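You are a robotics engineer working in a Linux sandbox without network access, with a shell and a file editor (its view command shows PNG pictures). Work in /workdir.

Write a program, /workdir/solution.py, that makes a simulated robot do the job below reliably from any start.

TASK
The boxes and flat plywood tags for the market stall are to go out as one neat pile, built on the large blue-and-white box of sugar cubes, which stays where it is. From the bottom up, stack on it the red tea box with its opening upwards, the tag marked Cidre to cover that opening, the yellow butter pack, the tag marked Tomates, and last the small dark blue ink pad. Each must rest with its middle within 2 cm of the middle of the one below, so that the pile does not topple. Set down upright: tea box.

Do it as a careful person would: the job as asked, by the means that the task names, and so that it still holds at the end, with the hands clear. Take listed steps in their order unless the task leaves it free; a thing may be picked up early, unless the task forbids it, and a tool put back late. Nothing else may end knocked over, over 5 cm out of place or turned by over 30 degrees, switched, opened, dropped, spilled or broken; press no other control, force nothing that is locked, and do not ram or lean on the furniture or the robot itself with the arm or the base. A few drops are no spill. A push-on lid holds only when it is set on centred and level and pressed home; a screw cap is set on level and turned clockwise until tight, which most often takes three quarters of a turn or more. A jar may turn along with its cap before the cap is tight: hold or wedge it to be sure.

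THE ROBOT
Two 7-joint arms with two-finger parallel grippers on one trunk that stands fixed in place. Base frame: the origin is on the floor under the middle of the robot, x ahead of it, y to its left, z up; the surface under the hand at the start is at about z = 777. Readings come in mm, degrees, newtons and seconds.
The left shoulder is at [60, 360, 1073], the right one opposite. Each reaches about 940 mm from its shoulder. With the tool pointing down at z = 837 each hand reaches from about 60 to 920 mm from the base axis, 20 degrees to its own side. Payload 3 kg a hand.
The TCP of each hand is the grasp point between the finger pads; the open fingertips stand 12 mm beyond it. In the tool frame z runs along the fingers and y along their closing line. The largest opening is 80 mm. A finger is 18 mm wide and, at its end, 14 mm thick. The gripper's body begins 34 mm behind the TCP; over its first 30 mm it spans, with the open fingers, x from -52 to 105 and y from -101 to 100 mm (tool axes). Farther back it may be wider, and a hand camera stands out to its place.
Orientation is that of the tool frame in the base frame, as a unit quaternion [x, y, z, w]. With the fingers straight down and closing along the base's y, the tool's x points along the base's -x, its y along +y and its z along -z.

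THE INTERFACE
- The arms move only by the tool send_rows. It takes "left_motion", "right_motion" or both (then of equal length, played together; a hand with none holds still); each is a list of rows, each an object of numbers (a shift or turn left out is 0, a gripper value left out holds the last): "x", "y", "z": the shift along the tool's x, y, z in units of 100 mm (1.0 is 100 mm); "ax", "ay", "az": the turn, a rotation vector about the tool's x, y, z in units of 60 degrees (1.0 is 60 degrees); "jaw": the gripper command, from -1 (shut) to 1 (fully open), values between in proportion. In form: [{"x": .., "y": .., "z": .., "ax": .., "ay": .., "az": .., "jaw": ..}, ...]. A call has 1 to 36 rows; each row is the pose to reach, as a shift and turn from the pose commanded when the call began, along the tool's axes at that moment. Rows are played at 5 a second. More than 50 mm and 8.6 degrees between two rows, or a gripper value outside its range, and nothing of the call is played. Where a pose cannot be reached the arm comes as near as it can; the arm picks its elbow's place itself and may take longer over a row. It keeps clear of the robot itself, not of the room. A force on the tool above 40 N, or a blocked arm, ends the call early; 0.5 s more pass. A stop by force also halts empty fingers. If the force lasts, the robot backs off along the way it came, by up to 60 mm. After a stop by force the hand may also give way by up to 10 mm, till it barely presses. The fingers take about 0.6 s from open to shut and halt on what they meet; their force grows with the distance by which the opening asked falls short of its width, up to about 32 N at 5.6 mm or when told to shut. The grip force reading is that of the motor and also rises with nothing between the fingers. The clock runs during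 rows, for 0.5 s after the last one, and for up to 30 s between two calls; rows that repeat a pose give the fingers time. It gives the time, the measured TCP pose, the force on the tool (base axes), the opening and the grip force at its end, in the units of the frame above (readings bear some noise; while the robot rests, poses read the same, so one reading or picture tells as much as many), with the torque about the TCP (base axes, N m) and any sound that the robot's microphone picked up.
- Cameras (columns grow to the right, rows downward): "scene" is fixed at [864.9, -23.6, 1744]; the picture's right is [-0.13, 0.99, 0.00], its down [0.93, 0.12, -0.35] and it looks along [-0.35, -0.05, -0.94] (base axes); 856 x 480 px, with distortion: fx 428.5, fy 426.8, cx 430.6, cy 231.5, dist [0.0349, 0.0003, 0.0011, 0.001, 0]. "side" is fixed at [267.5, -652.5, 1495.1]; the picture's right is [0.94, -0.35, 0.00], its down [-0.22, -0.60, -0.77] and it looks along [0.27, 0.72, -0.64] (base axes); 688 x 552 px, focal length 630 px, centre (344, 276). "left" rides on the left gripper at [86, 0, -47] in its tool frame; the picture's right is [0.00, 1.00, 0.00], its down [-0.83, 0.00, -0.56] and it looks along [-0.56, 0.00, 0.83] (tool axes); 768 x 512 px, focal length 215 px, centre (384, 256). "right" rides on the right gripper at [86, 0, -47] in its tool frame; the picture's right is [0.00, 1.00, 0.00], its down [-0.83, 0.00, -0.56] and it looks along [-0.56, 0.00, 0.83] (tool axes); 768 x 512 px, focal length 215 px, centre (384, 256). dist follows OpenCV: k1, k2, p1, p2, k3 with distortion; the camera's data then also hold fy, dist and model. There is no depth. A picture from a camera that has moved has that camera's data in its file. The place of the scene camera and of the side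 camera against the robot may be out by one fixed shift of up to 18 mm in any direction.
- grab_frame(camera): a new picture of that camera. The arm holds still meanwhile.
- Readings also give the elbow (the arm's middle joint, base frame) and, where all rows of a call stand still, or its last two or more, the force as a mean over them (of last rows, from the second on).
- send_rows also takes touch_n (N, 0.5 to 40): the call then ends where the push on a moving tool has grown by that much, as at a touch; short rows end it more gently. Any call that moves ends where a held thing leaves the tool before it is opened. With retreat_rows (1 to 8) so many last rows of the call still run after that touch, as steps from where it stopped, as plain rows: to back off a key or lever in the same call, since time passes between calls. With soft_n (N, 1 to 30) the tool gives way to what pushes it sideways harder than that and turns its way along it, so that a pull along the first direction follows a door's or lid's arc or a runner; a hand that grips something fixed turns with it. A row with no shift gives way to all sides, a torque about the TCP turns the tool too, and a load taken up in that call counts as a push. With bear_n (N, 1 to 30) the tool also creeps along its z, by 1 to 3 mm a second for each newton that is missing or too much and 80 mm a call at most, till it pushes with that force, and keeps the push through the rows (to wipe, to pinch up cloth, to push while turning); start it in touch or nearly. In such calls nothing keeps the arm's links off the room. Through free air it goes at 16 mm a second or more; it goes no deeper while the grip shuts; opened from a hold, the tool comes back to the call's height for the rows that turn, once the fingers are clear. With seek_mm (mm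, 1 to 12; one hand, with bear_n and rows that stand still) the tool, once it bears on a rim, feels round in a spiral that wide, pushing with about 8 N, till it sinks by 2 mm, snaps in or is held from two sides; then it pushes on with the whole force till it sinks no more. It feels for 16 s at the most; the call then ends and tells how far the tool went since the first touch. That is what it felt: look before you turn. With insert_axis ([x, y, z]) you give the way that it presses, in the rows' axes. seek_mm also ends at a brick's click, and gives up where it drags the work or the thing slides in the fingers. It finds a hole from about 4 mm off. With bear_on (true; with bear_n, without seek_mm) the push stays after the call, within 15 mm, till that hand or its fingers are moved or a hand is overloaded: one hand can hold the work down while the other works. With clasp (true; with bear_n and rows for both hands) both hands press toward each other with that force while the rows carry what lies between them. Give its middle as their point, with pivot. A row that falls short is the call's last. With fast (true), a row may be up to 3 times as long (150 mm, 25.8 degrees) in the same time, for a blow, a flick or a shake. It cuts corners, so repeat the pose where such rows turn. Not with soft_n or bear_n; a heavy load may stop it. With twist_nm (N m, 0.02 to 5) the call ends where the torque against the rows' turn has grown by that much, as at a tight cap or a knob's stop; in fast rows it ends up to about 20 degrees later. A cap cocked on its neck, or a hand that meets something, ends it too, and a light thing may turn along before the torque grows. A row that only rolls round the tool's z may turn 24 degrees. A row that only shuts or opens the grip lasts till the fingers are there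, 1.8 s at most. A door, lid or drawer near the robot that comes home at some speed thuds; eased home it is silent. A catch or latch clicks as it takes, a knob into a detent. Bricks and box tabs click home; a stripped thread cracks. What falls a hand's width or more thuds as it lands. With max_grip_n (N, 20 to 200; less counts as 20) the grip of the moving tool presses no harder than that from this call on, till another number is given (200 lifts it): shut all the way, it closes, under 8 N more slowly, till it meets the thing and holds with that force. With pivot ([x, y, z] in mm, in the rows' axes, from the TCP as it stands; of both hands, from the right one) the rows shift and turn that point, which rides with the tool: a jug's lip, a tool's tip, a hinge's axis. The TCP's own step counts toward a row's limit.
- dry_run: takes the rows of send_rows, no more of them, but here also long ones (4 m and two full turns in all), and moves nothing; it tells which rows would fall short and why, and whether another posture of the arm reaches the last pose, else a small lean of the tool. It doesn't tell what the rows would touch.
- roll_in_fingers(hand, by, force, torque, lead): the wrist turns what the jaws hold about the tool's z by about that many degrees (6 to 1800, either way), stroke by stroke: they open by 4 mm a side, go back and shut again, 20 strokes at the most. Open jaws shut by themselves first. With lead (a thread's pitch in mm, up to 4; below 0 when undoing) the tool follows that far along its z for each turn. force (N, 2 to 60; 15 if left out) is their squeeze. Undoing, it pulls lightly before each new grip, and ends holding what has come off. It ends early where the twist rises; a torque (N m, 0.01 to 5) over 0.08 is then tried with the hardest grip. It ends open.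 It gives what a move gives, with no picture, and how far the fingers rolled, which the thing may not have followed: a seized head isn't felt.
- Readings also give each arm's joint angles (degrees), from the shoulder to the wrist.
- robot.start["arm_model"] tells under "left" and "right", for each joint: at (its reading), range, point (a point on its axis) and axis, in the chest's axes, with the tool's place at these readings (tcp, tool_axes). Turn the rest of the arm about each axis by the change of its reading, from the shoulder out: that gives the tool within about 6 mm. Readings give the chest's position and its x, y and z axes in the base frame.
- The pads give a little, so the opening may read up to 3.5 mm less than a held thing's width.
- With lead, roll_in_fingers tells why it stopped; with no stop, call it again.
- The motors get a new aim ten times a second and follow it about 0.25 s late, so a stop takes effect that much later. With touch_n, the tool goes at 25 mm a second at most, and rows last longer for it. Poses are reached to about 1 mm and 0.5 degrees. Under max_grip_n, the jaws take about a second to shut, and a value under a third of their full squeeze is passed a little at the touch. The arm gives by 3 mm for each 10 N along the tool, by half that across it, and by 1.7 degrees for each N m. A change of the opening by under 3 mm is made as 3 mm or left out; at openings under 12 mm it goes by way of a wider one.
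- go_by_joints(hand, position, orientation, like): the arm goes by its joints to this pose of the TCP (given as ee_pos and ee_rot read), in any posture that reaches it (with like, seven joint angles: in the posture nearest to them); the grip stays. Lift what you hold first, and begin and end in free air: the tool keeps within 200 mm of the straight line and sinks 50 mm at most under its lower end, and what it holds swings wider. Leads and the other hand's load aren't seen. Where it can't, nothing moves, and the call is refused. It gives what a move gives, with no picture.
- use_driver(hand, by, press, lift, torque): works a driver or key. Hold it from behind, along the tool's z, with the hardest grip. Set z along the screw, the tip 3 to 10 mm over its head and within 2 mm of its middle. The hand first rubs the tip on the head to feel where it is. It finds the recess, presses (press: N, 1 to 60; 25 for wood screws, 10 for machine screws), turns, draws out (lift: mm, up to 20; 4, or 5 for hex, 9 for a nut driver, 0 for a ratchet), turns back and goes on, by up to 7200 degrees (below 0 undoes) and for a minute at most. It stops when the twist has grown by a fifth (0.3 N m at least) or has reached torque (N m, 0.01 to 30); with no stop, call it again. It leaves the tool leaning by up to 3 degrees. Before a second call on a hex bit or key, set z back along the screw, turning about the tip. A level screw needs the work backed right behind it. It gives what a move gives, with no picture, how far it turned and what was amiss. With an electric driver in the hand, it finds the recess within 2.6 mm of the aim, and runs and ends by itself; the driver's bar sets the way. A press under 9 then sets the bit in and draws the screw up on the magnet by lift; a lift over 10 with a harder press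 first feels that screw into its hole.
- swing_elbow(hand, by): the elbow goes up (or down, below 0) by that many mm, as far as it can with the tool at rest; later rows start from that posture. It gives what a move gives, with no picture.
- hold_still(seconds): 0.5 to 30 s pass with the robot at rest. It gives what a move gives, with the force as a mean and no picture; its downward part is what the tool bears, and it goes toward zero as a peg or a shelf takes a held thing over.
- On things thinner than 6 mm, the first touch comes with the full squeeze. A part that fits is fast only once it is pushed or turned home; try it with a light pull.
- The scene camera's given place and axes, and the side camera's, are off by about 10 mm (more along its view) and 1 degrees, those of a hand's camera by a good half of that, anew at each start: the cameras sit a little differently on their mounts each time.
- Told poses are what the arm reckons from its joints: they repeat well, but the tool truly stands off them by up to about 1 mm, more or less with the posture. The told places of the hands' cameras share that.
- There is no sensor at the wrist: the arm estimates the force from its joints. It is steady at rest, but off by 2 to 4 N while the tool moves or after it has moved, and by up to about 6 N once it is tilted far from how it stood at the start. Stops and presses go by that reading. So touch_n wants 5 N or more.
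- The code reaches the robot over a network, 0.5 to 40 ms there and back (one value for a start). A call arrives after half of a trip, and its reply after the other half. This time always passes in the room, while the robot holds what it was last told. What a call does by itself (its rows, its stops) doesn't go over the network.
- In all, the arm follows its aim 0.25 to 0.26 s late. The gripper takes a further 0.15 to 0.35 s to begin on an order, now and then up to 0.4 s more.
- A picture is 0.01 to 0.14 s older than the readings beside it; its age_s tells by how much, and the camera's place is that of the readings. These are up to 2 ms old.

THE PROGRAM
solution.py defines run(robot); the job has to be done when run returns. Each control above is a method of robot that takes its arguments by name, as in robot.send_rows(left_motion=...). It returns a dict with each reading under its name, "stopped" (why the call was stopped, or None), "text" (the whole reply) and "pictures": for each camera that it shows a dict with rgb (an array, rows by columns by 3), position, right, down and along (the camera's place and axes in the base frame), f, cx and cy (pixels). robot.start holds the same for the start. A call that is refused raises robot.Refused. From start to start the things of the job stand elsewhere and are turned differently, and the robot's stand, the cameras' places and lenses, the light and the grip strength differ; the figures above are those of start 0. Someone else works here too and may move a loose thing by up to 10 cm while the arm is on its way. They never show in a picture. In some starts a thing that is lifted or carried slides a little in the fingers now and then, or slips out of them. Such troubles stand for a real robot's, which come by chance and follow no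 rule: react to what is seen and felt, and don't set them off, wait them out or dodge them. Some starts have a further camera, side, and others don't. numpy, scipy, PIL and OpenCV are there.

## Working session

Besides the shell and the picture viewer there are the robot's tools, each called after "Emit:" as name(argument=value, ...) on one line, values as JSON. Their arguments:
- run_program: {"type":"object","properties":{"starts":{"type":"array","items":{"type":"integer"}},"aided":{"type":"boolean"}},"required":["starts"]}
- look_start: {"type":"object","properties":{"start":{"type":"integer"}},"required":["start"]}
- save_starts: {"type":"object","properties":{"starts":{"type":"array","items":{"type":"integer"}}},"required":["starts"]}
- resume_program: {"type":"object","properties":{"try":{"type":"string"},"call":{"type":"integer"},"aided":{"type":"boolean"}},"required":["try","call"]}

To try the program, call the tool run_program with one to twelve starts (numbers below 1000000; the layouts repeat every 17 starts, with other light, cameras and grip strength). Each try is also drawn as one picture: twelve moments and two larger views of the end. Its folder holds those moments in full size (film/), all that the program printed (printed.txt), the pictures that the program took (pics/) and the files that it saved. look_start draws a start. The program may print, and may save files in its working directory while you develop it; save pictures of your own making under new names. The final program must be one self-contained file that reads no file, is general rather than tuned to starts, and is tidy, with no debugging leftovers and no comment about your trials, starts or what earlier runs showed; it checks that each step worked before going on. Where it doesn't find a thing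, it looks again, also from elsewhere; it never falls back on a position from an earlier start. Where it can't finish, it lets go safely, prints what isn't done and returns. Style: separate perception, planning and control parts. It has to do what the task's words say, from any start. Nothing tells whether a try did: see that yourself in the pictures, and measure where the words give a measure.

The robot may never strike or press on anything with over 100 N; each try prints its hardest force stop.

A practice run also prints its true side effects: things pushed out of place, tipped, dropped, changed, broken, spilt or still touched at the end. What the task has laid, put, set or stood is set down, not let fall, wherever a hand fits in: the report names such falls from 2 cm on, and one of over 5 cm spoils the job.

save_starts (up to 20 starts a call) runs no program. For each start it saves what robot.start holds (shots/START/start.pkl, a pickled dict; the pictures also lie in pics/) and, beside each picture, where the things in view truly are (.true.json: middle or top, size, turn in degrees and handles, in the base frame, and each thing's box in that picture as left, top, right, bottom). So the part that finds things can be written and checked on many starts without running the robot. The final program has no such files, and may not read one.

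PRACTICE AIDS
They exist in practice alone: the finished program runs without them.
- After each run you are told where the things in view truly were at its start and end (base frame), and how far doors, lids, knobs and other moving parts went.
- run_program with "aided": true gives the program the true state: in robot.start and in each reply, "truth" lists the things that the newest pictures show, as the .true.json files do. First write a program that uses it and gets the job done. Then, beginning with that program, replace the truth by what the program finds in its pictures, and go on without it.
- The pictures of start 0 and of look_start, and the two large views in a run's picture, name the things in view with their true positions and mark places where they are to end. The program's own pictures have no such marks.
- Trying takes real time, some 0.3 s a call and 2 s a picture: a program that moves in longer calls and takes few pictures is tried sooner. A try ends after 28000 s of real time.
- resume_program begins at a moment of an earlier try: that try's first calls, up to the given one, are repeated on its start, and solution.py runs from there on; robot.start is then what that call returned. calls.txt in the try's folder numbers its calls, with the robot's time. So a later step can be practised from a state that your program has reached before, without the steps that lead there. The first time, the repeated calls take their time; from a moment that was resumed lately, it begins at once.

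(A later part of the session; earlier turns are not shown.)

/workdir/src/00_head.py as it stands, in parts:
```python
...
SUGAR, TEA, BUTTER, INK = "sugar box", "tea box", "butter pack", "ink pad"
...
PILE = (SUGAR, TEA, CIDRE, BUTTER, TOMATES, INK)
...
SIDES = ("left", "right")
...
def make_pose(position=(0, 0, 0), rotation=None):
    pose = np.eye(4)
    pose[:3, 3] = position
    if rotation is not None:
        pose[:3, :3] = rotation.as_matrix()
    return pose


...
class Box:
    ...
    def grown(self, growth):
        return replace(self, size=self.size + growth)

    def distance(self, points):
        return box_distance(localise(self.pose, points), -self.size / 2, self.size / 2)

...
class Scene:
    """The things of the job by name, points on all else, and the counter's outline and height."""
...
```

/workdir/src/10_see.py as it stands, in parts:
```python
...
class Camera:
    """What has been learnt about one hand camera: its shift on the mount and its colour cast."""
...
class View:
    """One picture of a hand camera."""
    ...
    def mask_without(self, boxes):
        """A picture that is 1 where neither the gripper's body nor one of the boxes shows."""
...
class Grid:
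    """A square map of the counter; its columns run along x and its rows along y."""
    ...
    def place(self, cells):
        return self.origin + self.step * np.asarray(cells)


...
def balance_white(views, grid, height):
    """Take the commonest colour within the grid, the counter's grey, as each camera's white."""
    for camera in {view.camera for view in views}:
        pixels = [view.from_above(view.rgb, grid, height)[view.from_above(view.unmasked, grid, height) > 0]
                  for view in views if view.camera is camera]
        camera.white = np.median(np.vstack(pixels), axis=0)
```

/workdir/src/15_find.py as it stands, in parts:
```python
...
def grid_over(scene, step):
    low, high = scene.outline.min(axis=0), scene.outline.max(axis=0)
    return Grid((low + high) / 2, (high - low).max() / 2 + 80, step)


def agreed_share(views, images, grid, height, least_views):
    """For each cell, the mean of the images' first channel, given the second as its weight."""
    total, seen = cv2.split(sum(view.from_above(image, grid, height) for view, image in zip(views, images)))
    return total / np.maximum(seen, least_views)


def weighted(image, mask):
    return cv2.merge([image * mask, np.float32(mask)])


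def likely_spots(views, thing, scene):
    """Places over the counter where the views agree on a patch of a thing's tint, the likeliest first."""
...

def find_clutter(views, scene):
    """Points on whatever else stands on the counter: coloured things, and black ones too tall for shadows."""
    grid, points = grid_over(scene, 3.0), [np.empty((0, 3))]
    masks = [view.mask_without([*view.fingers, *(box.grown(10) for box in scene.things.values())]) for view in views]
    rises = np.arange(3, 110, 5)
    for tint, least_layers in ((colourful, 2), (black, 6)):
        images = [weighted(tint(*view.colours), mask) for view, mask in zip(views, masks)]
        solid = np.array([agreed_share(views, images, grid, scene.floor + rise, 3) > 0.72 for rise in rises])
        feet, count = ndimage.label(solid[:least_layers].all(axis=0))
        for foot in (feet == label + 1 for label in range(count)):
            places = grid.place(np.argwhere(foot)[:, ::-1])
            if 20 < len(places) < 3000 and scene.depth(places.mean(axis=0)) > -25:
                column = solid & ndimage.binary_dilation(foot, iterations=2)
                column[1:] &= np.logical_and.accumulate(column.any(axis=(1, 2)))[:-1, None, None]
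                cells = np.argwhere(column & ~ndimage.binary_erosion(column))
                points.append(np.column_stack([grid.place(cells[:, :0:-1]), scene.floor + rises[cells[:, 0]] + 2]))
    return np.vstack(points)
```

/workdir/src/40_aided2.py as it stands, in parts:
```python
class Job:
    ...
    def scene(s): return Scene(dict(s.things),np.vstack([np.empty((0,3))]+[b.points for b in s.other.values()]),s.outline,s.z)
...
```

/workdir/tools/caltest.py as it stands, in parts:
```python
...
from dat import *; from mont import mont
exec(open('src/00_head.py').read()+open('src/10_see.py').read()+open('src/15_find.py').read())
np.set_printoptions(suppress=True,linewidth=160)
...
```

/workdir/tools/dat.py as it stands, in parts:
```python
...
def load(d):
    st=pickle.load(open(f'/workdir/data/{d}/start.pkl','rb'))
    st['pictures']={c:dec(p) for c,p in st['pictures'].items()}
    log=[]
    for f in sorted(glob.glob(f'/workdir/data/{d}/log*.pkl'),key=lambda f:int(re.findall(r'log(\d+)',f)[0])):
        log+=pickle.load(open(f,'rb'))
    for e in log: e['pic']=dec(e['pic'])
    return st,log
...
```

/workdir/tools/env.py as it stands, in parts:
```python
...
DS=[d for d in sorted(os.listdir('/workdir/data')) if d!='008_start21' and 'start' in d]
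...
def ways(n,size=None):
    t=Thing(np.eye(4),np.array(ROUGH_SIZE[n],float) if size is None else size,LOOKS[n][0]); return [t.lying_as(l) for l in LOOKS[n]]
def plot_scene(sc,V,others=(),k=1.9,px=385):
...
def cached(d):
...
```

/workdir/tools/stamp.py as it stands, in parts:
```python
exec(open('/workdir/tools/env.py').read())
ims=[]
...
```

View /workdir/viz/m.png

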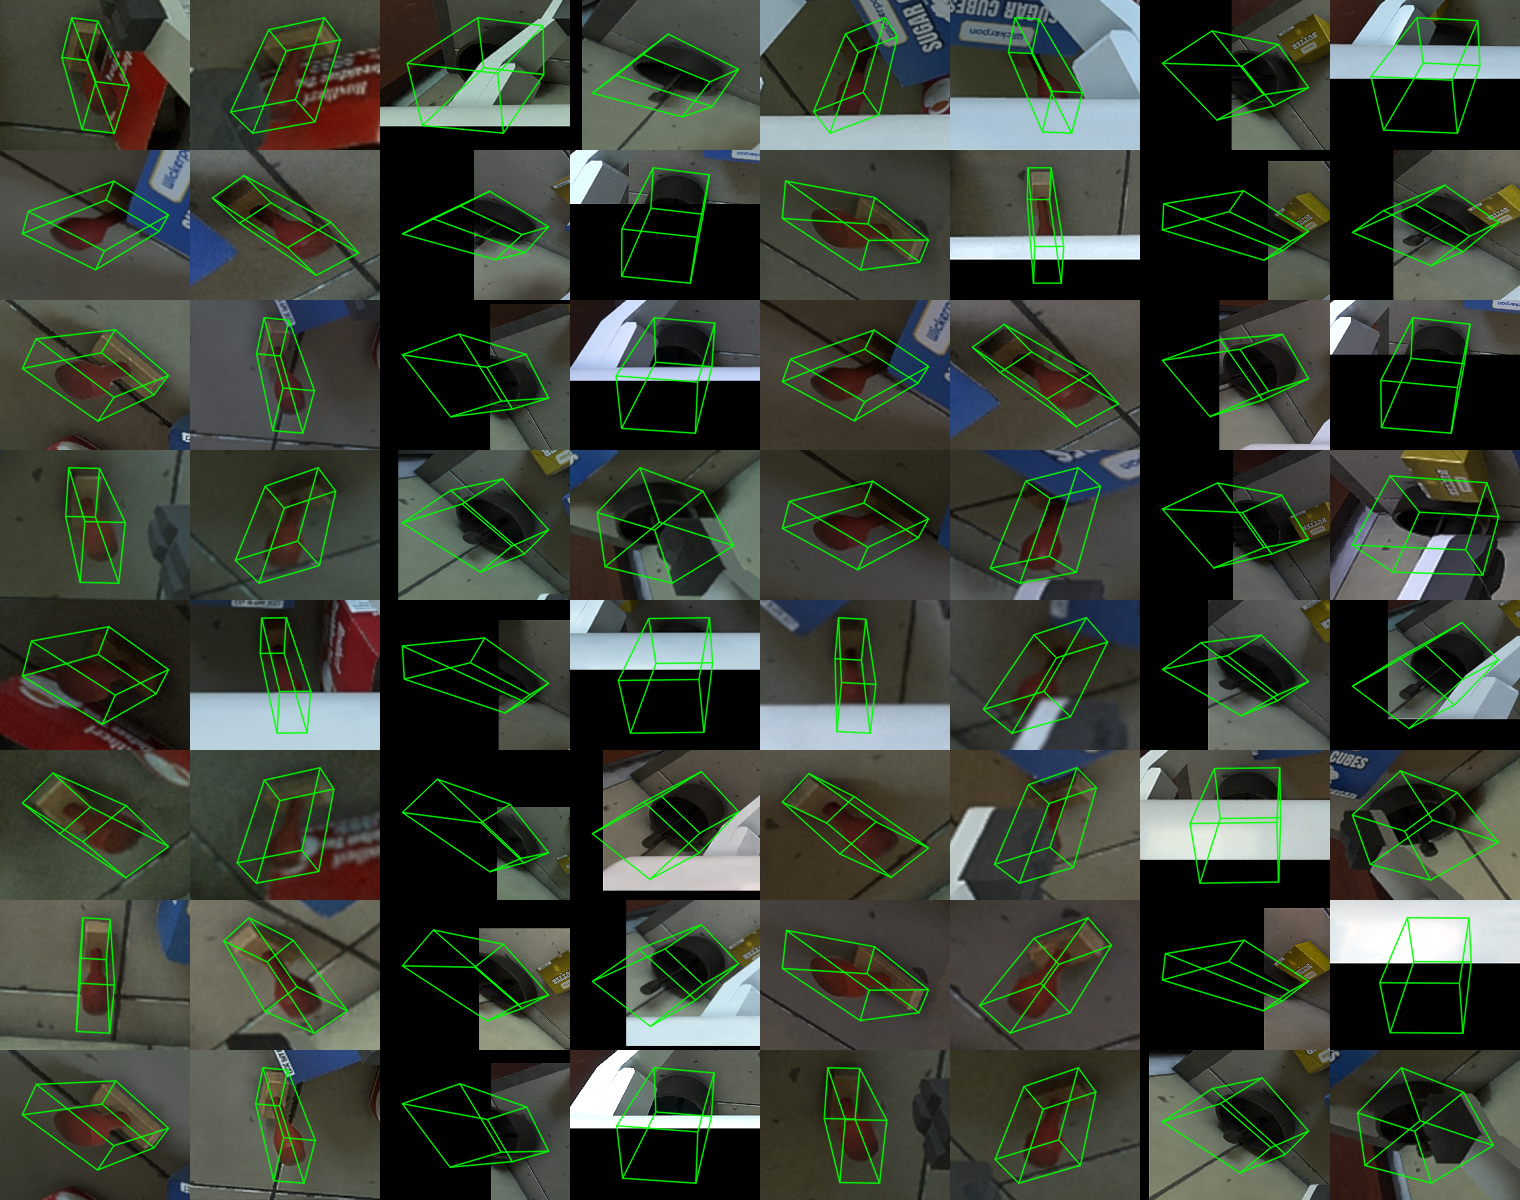

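```bash
cd /workdir && python3 - <<'E'
s=open('src/15_find.py').read()
i=s.index('def find_clutter')
s=s[:i]+'''def find_clutter(views, scene):
    """Points on whatever else stands on the counter: coloured things, and black ones too bulky for shadows."""
    grid, rises = grid_over(scene, 3.0), np.arange(3, 100, 5)
    masks = [view.mask_without([*view.fingers, *(box.grown(10) for box in scene.things.values())]) for view in views]
    counter = np.zeros((grid.count,) * 2, np.uint8)
    cv2.fillConvexPoly(counter, np.int32((scene.outline - grid.origin) / grid.step), 1)
    solid = False
    for tint, core in ((colourful, (2, 3, 3)), (black, (6, 7, 7))):
        images = [weighted(tint(*view.colours), mask) for view, mask in zip(views, masks)]
        agreed = np.array([agreed_share(views, images, grid, scene.floor + rise, 4) > 0.72 for rise in rises])
        cores = ndimage.minimum_filter(agreed, core) & (counter > 0)
        solid |= agreed & ndimage.maximum_filter(cores, np.add(core, 2))
    solid = np.logical_or.accumulate(solid[::-1])[::-1]
    cells = np.argwhere(solid & ~ndimage.binary_erosion(solid, border_value=1))
    return np.column_stack([grid.place(cells[:, :0:-1]), scene.floor + rises[cells[:, 0]] + 2])
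'''
open('src/15_find.py','w').write(s)
E
cat > tools/cluttest.py <<'E'
exec(open('/workdir/tools/env.py').read())
ims=[]
for d in DS[1:]:
    V,sc,O=cached(d); t0=time.time()
    sc=replace(sc,clutter=find_clutter(V,sc)); out=[]
    D=np.array([b.distance(sc.clutter) for b in O.values()])
    for (k,b),dd in zip(O.items(),D): out.append('%s %.0f'%(k[0].split()[-1][:3],sc.clutter[dd<3,2].max(initial=sc.floor)-sc.floor))
    ph=sc.clutter[D.min(0)>12]
    print(d[4:],'%.1fs'%(time.time()-t0),len(sc.clutter),' | '.join(out),'phantom',len(ph),'h %.0f'%(ph[:,2].max(initial=sc.floor)-sc.floor))
    ims.append(plot_scene(sc,V,O.values()))
cv2.imwrite('viz/m.png',np.vstack([np.hstack(ims[i:i+4]) for i in range(0,16,4)]))
E
python3 tools/cluttest.py
```

```text
start1 0.9s 16185 sta 50 | peg 10 | peg 10 | peg 0 | peg 0 | ash 85 phantom 12898 h 100
start16 0.7s 15206 peg 10 | peg 10 | sta 75 | peg 10 | ash 90 phantom 11996 h 100
start6 0.6s 14712 peg 10 | peg 10 | sta 70 | peg 10 | peg 10 | ash 90 phantom 10741 h 100
start20 0.7s 11307 peg 10 | peg 10 | peg 10 | peg 10 | sta 75 | ash 90 phantom 7723 h 100
start22 0.7s 14867 peg 10 | peg 10 | sta 70 | peg 10 | peg 10 | ash 90 phantom 10691 h 100
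start23 0.6s 13272 peg 10 | peg 10 | sta 70 | peg 10 | peg 10 | ash 85 phantom 9336 h 100
start29 0.7s 6530 sta 70 | peg 10 | peg 10 | ash 85 | peg 10 | peg 10 phantom 2622 h 100
start24 0.8s 17414 peg 10 | peg 10 | peg 10 | sta 75 | peg 10 | ash 90 phantom 13367 h 100
start25 0.7s 10711 peg 10 | peg 10 | peg 10 | sta 75 | peg 10 | ash 90 phantom 7461 h 100
start26 0.7s 9818 peg 10 | peg 10 | sta 70 | peg 10 | peg 10 | ash 90 phantom 5767 h 100
start27 0.8s 9405 sta 75 | peg 10 | peg 0 | peg 0 | ash 85 phantom 5888 h 100
start28 0.6s 6804 peg 10 | sta 75 | peg 10 | peg 10 | peg 10 | ash 85 phantom 2894 h 100
start30 0.7s 10745 peg 10 | peg 10 | peg 10 | sta 75 | peg 10 | ash 90 phantom 6471 h 100
start37 0.7s 12300 peg 10 | peg 10 | peg 10 | peg 10 | sta 75 | ash 90 phantom 8395 h 100
start39 0.6s 13947 peg 10 | peg 10 | sta 70 | peg 10 | peg 10 | ash 90 phantom 9869 h 100
start46 0.6s 5756 sta 70 | peg 10 | peg 10 | ash 90 | peg 10 | peg 0 phantom 1811 h 90<string>:41: RuntimeWarning: All-NaN slice encountered
```

View /workdir/viz/m.png

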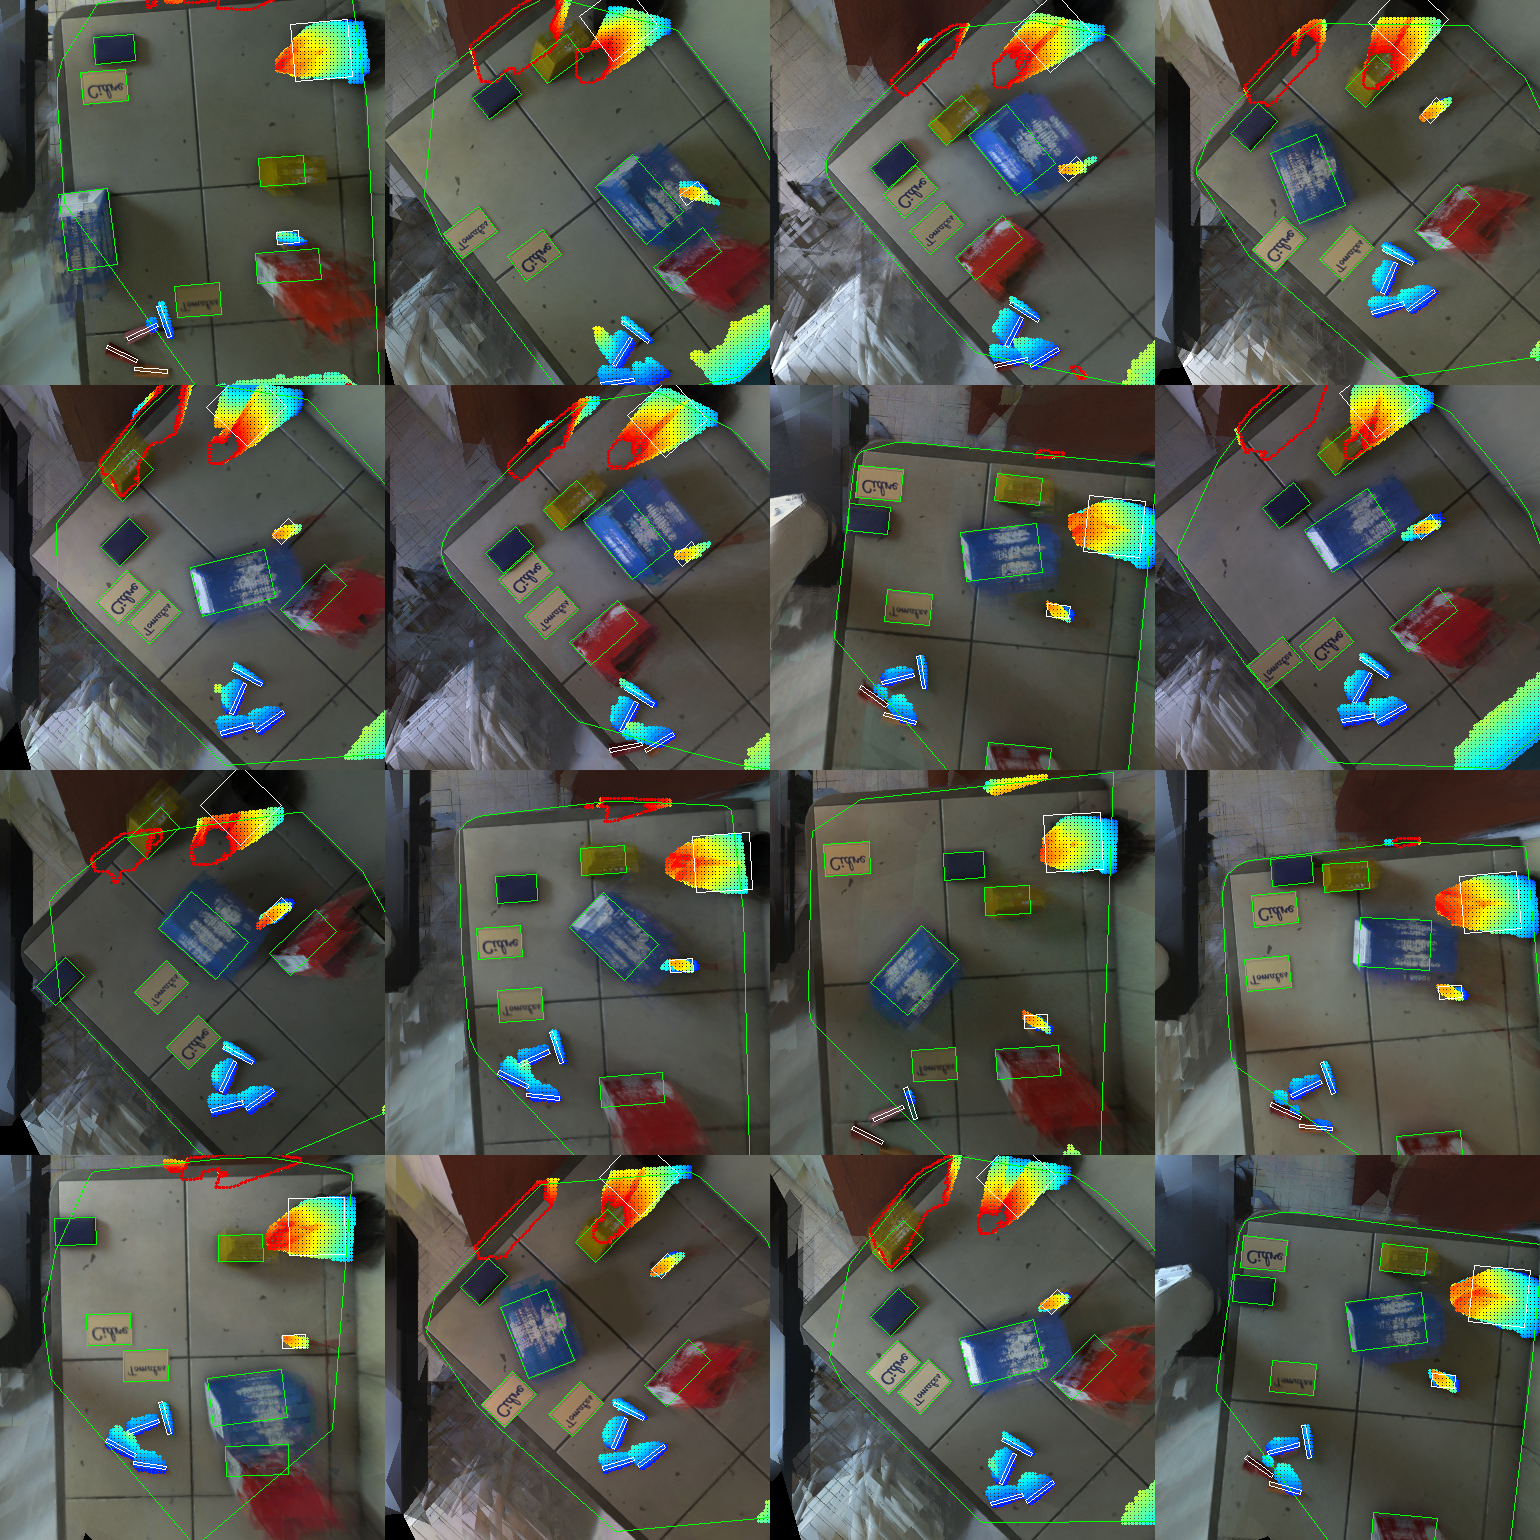

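```bash
cd /workdir && python3 - <<'E'
s=open('src/15_find.py').read()
s=s.replace('''        agreed = np.array([agreed_share(views, images, grid, scene.floor + rise, 4) > 0.72 for rise in rises])
''','''        shares = np.array([agreed_share(views, images, grid, scene.floor + rise, 3) for rise in rises])
        agreed = (shares > 0.72) & (np.minimum.accumulate(shares) > foot)
''').replace("for tint, core in ((colourful, (2, 3, 3)), (black, (6, 7, 7))):","for tint, core, foot in ((colourful, (2, 3, 3), 0.25), (black, (6, 7, 7), 0.6)):")
open('src/15_find.py','w').write(s)
E
python3 tools/cluttest.py
```

```text
start1 0.9s 10820 sta 45 | peg 10 | peg 10 | peg 0 | peg 0 | ash 80 phantom 7915 h 100
start16 0.7s 7118 peg 10 | peg 10 | sta 75 | peg 10 | ash 90 phantom 3299 h 100
start6 0.6s 6751 peg 10 | peg 10 | sta 70 | peg 10 | peg 10 | ash 85 phantom 3047 h 100
start20 0.7s 5991 peg 10 | peg 10 | peg 10 | peg 10 | sta 75 | ash 85 phantom 2737 h 100
start22 0.7s 7633 peg 10 | peg 10 | sta 70 | peg 10 | peg 10 | ash 90 phantom 3731 h 100
start23 0.7s 6969 peg 10 | peg 10 | sta 70 | peg 0 | peg 10 | ash 85 phantom 3280 h 100
start29 0.7s 5236 sta 70 | peg 10 | peg 10 | ash 85 | peg 10 | peg 0 phantom 1433 h 100
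start24 0.8s 8924 peg 10 | peg 10 | peg 10 | sta 75 | peg 10 | ash 80 phantom 4710 h 100
start25 0.7s 4509 peg 10 | peg 10 | peg 10 | sta 75 | peg 10 | ash 90 phantom 878 h 100
start26 0.7s 6516 peg 10 | peg 10 | sta 70 | peg 10 | peg 10 | ash 85 phantom 2605 h 100
start27 0.9s 5226 sta 75 | peg 10 | peg 0 | peg 0 | ash 80 phantom 2439 h 75
start28 0.7s 5115 peg 10 | sta 75 | peg 10 | peg 0 | peg 10 | ash 80 phantom 1597 h 100
start30 0.7s 8432 peg 10 | peg 10 | peg 10 | sta 75 | peg 10 | ash 85 phantom 4423 h 100
start37 0.7s 6301 peg 10 | peg 10 | peg 10 | peg 10 | sta 75 | ash 85 phantom 2733 h 100
start39 0.7s 6480 peg 10 | peg 10 | sta 70 | peg 10 | peg 10 | ash 90 phantom 2586 h 100
start46 0.7s 4447 sta 70 | peg 10 | peg 10 | ash 85 | peg 10 | peg 0 phantom 673 h 85<string>:41: RuntimeWarning: All-NaN slice encountered
```

View /workdir/viz/m.png

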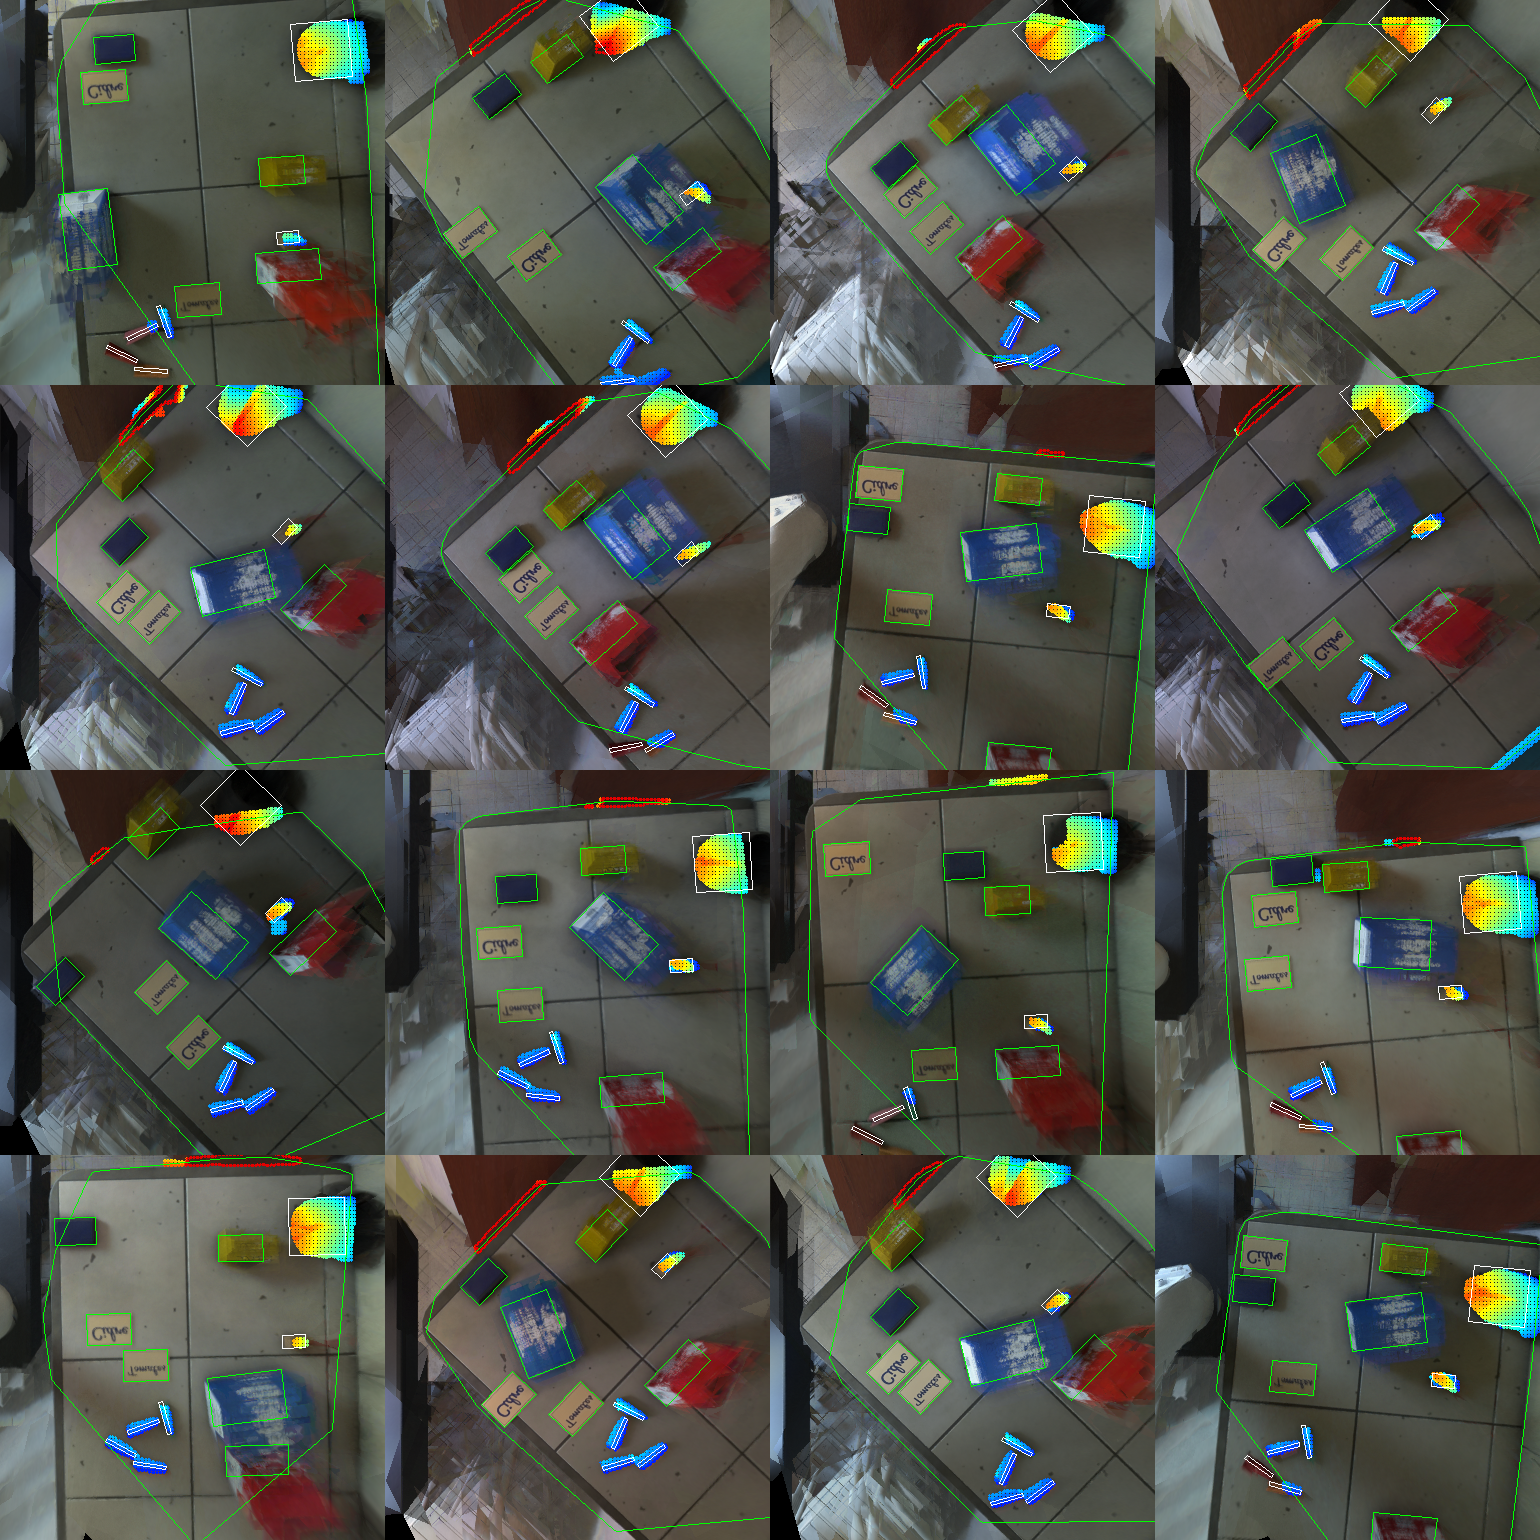

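```bash
cd /workdir && python3 - <<'E'
s=open('src/15_find.py').read()
s=s.replace("(colourful, (2, 3, 3), 0.25)","(colourful, (2, 3, 3), 0.1)")
s=s.replace('''        cores = ndimage.minimum_filter(agreed, core) & (counter > 0)
        solid |= agreed & ndimage.maximum_filter(cores, np.add(core, 2))
''','''        cores = ndimage.minimum_filter(agreed, core)
        cores = ndimage.binary_dilation(cores & inland, iterations=12, mask=cores)
        solid |= agreed & ndimage.maximum_filter(cores, np.add(core, 2))
''').replace("    solid = False\n","    inland, solid = ndimage.binary_erosion(counter, iterations=7), False\n")
open('src/15_find.py','w').write(s)
E
python3 tools/cluttest.py 2>/dev/null | cut -c1-140; python3 -c "
import cv2; im=cv2.imread('viz/m.png'); cv2.imwrite('viz/m.png',cv2.resize(im,None,fx=.75,fy=.75,interpolation=cv2.INTER_AREA))"
```

```text
start1 1.0s 6555 sta 45 | peg 10 | peg 0 | peg 0 | peg 0 | ash 80 phantom 3680 h 100
start16 0.8s 7101 peg 10 | peg 10 | sta 75 | peg 10 | ash 90 phantom 3182 h 100
start6 0.7s 5162 peg 10 | peg 10 | sta 70 | peg 10 | peg 10 | ash 85 phantom 1349 h 100
start20 0.8s 5822 peg 10 | peg 10 | peg 10 | peg 10 | sta 75 | ash 85 phantom 2432 h 100
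start22 0.7s 7025 peg 10 | peg 10 | sta 70 | peg 10 | peg 10 | ash 90 phantom 2995 h 100
start23 0.6s 4229 peg 10 | peg 10 | sta 70 | peg 0 | peg 10 | ash 85 phantom 476 h 50
start29 0.6s 4499 sta 70 | peg 10 | peg 10 | ash 85 | peg 10 | peg 0 phantom 666 h 80
start24 0.8s 7411 peg 10 | peg 10 | peg 10 | sta 75 | peg 10 | ash 80 phantom 3154 h 100
start25 0.8s 3552 peg 10 | peg 10 | peg 10 | sta 75 | peg 10 | ash 90 phantom 256 h 100
start26 0.7s 4334 peg 10 | peg 10 | sta 70 | peg 10 | peg 10 | ash 85 phantom 230 h 35
start27 0.9s 3366 sta 75 | peg 10 | peg 0 | peg 0 | ash 80 phantom 520 h 45
start28 0.7s 4266 peg 10 | sta 75 | peg 10 | peg 0 | peg 0 | ash 80 phantom 785 h 35
start30 0.8s 6038 peg 10 | peg 10 | peg 10 | sta 75 | peg 10 | ash 85 phantom 1943 h 100
start37 0.8s 3970 peg 10 | peg 10 | peg 10 | peg 10 | sta 75 | ash 85 phantom 268 h 45
start39 0.7s 4717 peg 10 | peg 10 | sta 70 | peg 10 | peg 10 | ash 90 phantom 676 h 40
start46 0.7s 4421 sta 70 | peg 10 | peg 10 | ash 85 | peg 0 | peg 0 phantom 757 h 85
```

View /workdir/viz/m.png

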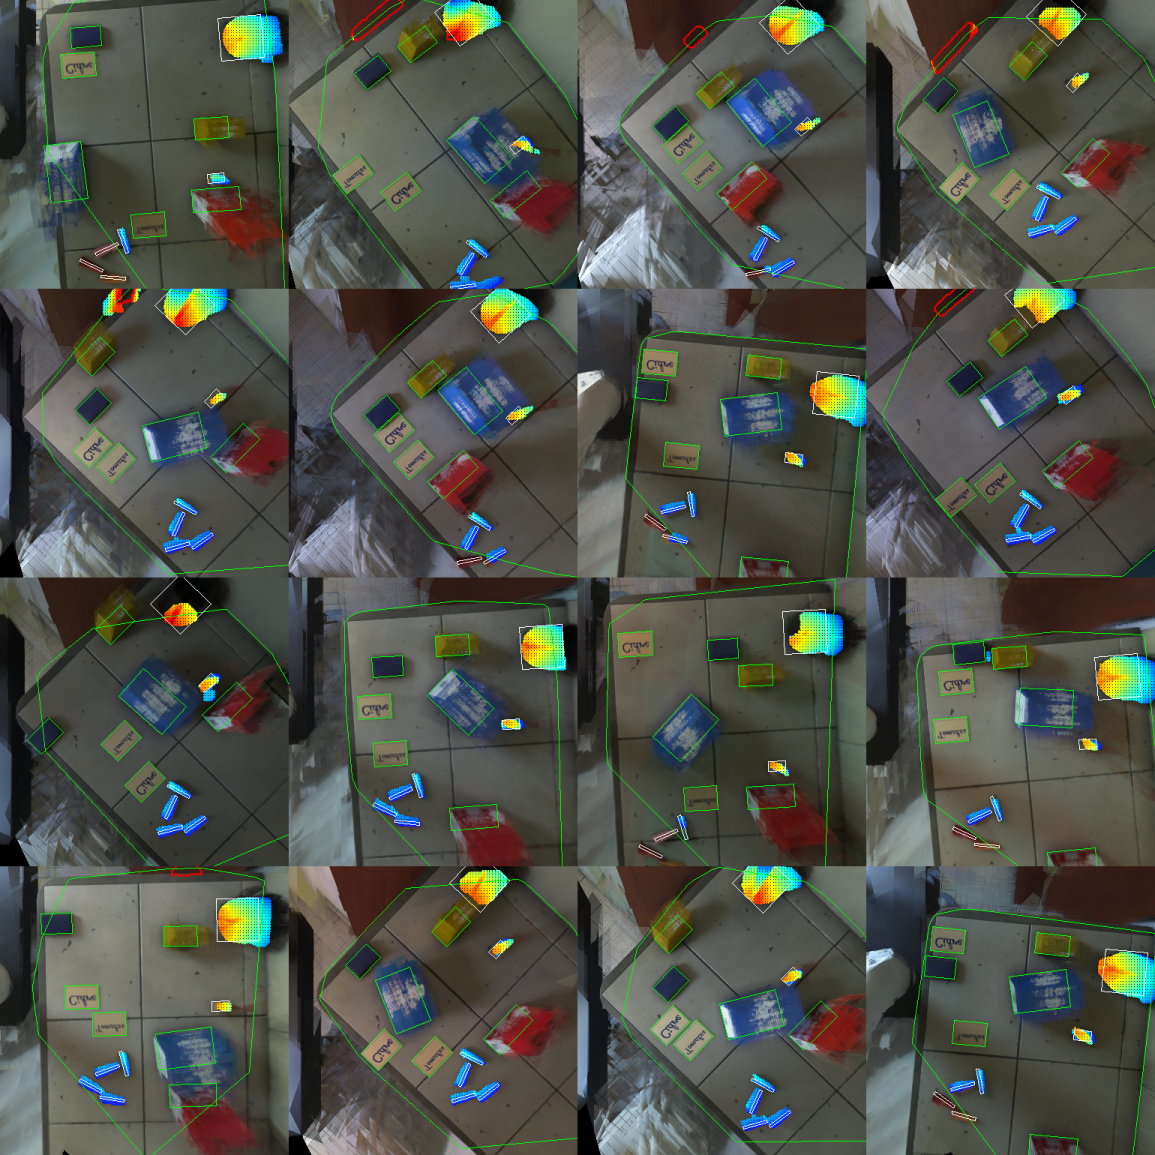

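```bash
cd /workdir && python3 - <<'E'
s=open('src/15_find.py').read()
i=s.index('def find_clutter')
s=s[:i]+'''def find_clutter(views, scene):
    """Points on whatever else stands on the counter: low coloured things, and black ones too bulky for shadows."""
    grid, heights = grid_over(scene, 3.0), scene.floor + np.arange(3, 100, 5)
    masks = [view.mask_without([*view.fingers, *(box.grown(10) for box in scene.things.values())]) for view in views]
    counter = np.zeros((grid.count,) * 2, np.uint8)
    cv2.fillConvexPoly(counter, np.int32((scene.outline - grid.origin) / grid.step), 1)

    def bodies(tint, least_size, least_below, most_above):
        images = [weighted(tint(*view.colours), mask) for view, mask in zip(views, masks)]
        shares = np.array([agreed_share(views, images, grid, height, 3) for height in heights])
        agreed = (shares > 0.72) & (np.minimum.accumulate(shares) > least_below) & (shares[-1] <= most_above)
        cores = ndimage.minimum_filter(agreed, least_size)
        cores = ndimage.binary_dilation(cores & ndimage.binary_erosion(counter, iterations=5), None, 15, cores)
        return agreed & ndimage.maximum_filter(cores, np.add(least_size, 2))

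    solid = bodies(colourful, (2, 3, 3), 0.2, 0.6) | bodies(black, (6, 7, 7), 0.6, 1.0)
    solid = np.logical_or.accumulate(solid[::-1])[::-1]
    cells = np.argwhere(solid & ~ndimage.binary_erosion(solid, border_value=1))
    return np.column_stack([grid.place(cells[:, :0:-1]), heights[cells[:, 0]] + 2])
'''
open('src/15_find.py','w').write(s)
E
python3 tools/cluttest.py 2>/dev/null | cut -c1-140; python3 -c "
import cv2; im=cv2.imread('viz/m.png'); cv2.imwrite('viz/m.png',cv2.resize(im,None,fx=.7,fy=.7,interpolation=cv2.INTER_AREA))"
```

```text
start1 1.1s 6045 sta 45 | peg 10 | peg 0 | peg 0 | peg 0 | ash 80 phantom 3206 h 35
start16 0.8s 4910 peg 10 | peg 10 | sta 75 | peg 10 | ash 90 phantom 984 h 100
start6 0.7s 5089 peg 10 | peg 10 | sta 70 | peg 10 | peg 10 | ash 85 phantom 1200 h 50
start20 0.8s 3930 peg 10 | peg 10 | peg 10 | peg 10 | sta 75 | ash 85 phantom 219 h 45
start22 0.7s 7249 peg 10 | peg 10 | sta 70 | peg 10 | peg 10 | ash 90 phantom 3333 h 100
start23 0.7s 4462 peg 10 | peg 10 | sta 70 | peg 0 | peg 10 | ash 85 phantom 671 h 50
start29 0.7s 4568 sta 70 | peg 10 | peg 10 | ash 85 | peg 10 | peg 0 phantom 690 h 80
start24 0.8s 4953 peg 10 | peg 10 | peg 10 | sta 75 | peg 10 | ash 80 phantom 721 h 40
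start25 0.7s 4211 peg 10 | peg 10 | peg 10 | sta 75 | peg 10 | ash 90 phantom 251 h 100
start26 0.7s 4501 peg 10 | peg 10 | sta 70 | peg 10 | peg 10 | ash 85 phantom 426 h 40
start27 0.8s 3367 sta 75 | peg 10 | peg 0 | peg 0 | ash 80 phantom 559 h 45
start28 0.6s 4333 peg 10 | sta 75 | peg 10 | peg 0 | peg 10 | ash 80 phantom 785 h 35
start30 0.8s 4816 peg 10 | peg 10 | peg 10 | sta 75 | peg 10 | ash 85 phantom 781 h 40
start37 0.8s 4271 peg 10 | peg 10 | peg 10 | peg 10 | sta 75 | ash 85 phantom 373 h 45
start39 0.7s 4845 peg 10 | peg 10 | sta 70 | peg 10 | peg 10 | ash 90 phantom 803 h 40
start46 0.7s 4585 sta 70 | peg 10 | peg 10 | ash 85 | peg 10 | peg 0 phantom 760 h 85
```

View /workdir/viz/m.png

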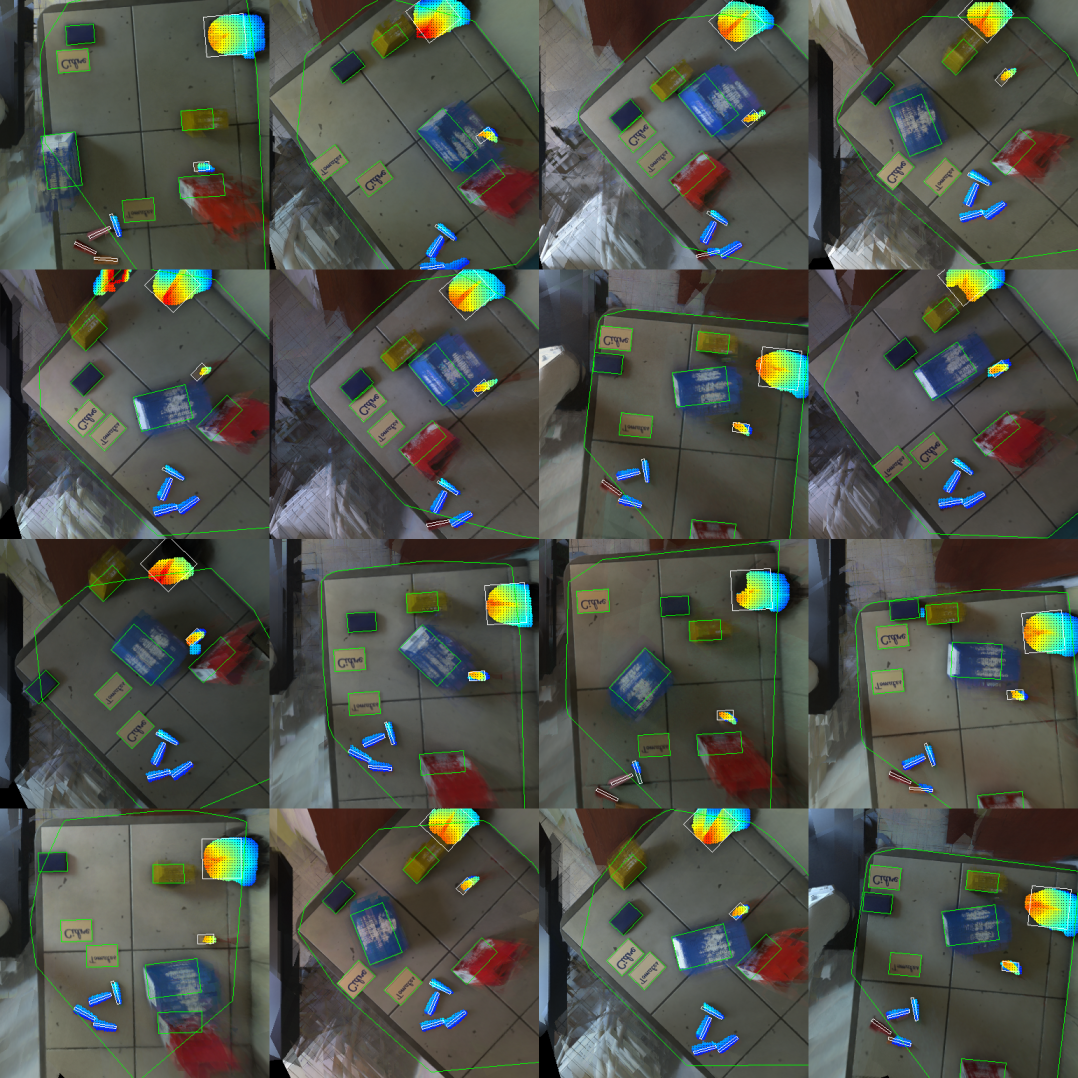

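```bash
cd /workdir && ls shots/3 shots/3/pics && cat > tools/centre.py <<'E'
exec(open('/workdir/tools/env.py').read())
import json
for k in range(20):
    st=pickle.load(open(f'shots/{k}/start.pkl','rb')); T={}
    for f in glob.glob(f'shots/{k}/pics/*.true.json'):
        J=json.load(open(f)); J=J if isinstance(J,list) else J.get('things',J)
        for t in J:
            if 'centre' in t: T[t['name']+(str(round(t['centre'][1])) if 'tag' in t['name'] else '')]=np.array(t['centre'])
    V=[]
    for s in SIDES:
        p=st['pictures'][s]; V.append(View(p,Camera(np.eye(4),np.ones(3)),make_pose(st[s+'_ee_pos'],Rotation.from_quat(st[s+'_ee_rot'])),80))
    balance_white(V,Grid(np.array([650.,0]),350,10),777)
    sc=Scene({},np.empty((0,3)),np.array([(300,-600),(1000,-600),(1000,700),(300,700.)]),777.)
    out=[];P=[]
    for n in (SUGAR,TEA,BUTTER):
        sp=likely_spots(V,ways(n)[0],sc); out.append(round(np.linalg.norm((sp[0]-T[n])[:2])) if sp and n in T else None); P+=sp[:1]
    mid=np.mean([v for n,v in T.items() if n in PILE or 'tag' in n],0)
    print(k,out,'mid',mid[:2].round(),'est-mid',(np.mean(P,0)-mid)[:2].round(),'hands',np.round(st['left_ee_pos']),np.round(st['right_ee_pos']),np.round(st['pictures']['scene']['position']))
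E
python3 tools/centre.py
```

```text
shots/3:
pics
start.pkl

shots/3/pics:
000_left.json
000_left.png
000_left.true.json
000_right.json
000_right.png
000_right.true.json
000_scene.json
000_scene.png
000_scene.true.json
000_side.json
000_side.png
000_side.true.json
0 [52, 46, 31] mid [623. -54.] est-mid [115. -28.] hands [ 599.  173. 1074.] [ 491. -234. 1094.] [ 865.  -24. 1744.]
1 [45, 45, 43] mid [532. 393.] est-mid [56. 65.] hands [ 449.  470. 1030.] [ 406.   64. 1094.] [ 607.   58. 1800.]
2 [60, 53, 27] mid [558. -98.] est-mid [ 34. -22.] hands [ 624.  161. 1032.] [ 499. -347. 1061.] [ 286.  -17. 1736.]
3 [62, 52, 35] mid [ 556. -174.] est-mid [ 78. -14.] hands [ 651.   33. 1115.] [ 436. -398. 1047.] [ 223. -119. 1692.]
4 [25, 1240, 26] mid [458. 587.] est-mid [ 146. -329.] hands [  69.  780. 1072.] [ 485.   13. 1122.] [ 283.  207. 1942.]
5 [39, 21, 29] mid [586. -73.] est-mid [ 80. -23.] hands [ 552.  158. 1054.] [ 574. -345. 1117.] [ 240.  -58. 1720.]
6 [42, 35, 30] mid [654. -18.] est-mid [ 46. -24.] hands [ 490.  233. 1036.] [ 603. -290. 1031.] [ -58.    1. 1496.]
7 [50, 37, 30] mid [680.   5.] est-mid [ 44. -79.] hands [ 564.  273. 1104.] [ 591. -280. 1107.] [ 318.   11. 1712.]
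8 [61, 29, 30] mid [ 561. -159.] est-mid [ 91. -83.] hands [ 584.   21. 1027.] [ 560. -403. 1082.] [ 284. -247. 1775.]
9 [34, 27, 16] mid [550. 356.] est-mid [114.   2.] hands [ 192.  759. 1036.] [ 482.   56. 1034.] [ 617.  162. 1793.]
10 [53, 31, 32] mid [564. 402.] est-mid [38. 62.] hands [ 329.  462. 1102.] [ 507.   92. 1080.] [ 690.   95. 1735.]
11 [54, 51, 32] mid [518. 312.] est-mid [78. 62.] hands [ 193.  759. 1030.] [ 562.   33. 1111.] [ 408.  639. 1845.]
12 [36, 1344, 30] mid [423. 406.] est-mid [ 217. -368.] hands [ 193.  758. 1043.] [ 408.   44. 1077.] [ 551.  695. 1848.]
13 [49, 16, 28] mid [521. 392.] est-mid [119.  66.] hands [ 355.  540. 1042.] [ 528.  103. 1012.] [ 708.  205. 1801.]
14 [81, 30, 24] mid [ 639. -123.] est-mid [121.  -1.] hands [ 620.  116. 1098.] [ 578. -320. 1110.] [ 504.  -18. 1743.]
15 [36, 23, 30] mid [500. 422.] est-mid [ 66. 106.] hands [ 193.  759. 1054.] [ 406.   60. 1108.] [ 660.  213. 1838.]
16 [46, 30, 35] mid [657. -57.] est-mid [107. -19.] hands [ 547.  159. 1092.] [ 538. -276. 1089.] [ -84.  -42. 1475.]
17 [38, 26, 24] mid [623. -54.] est-mid [119. -50.] hands [ 536.  178. 1022.] [ 462. -288. 1076.] [ 460. -236. 1777.]
18 [57, 46, 42] mid [532. 393.] est-mid [ 58. 107.] hands [ 402.  542. 1067.] [ 484.   35. 1050.] [ -67.   49. 1501.]
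19 [62, 53, 33] mid [558. -98.] est-mid [ 36. -16.] hands [ 638.  169. 1055.] [ 436. -346. 1109.] [ 557. -176. 1762.]
```

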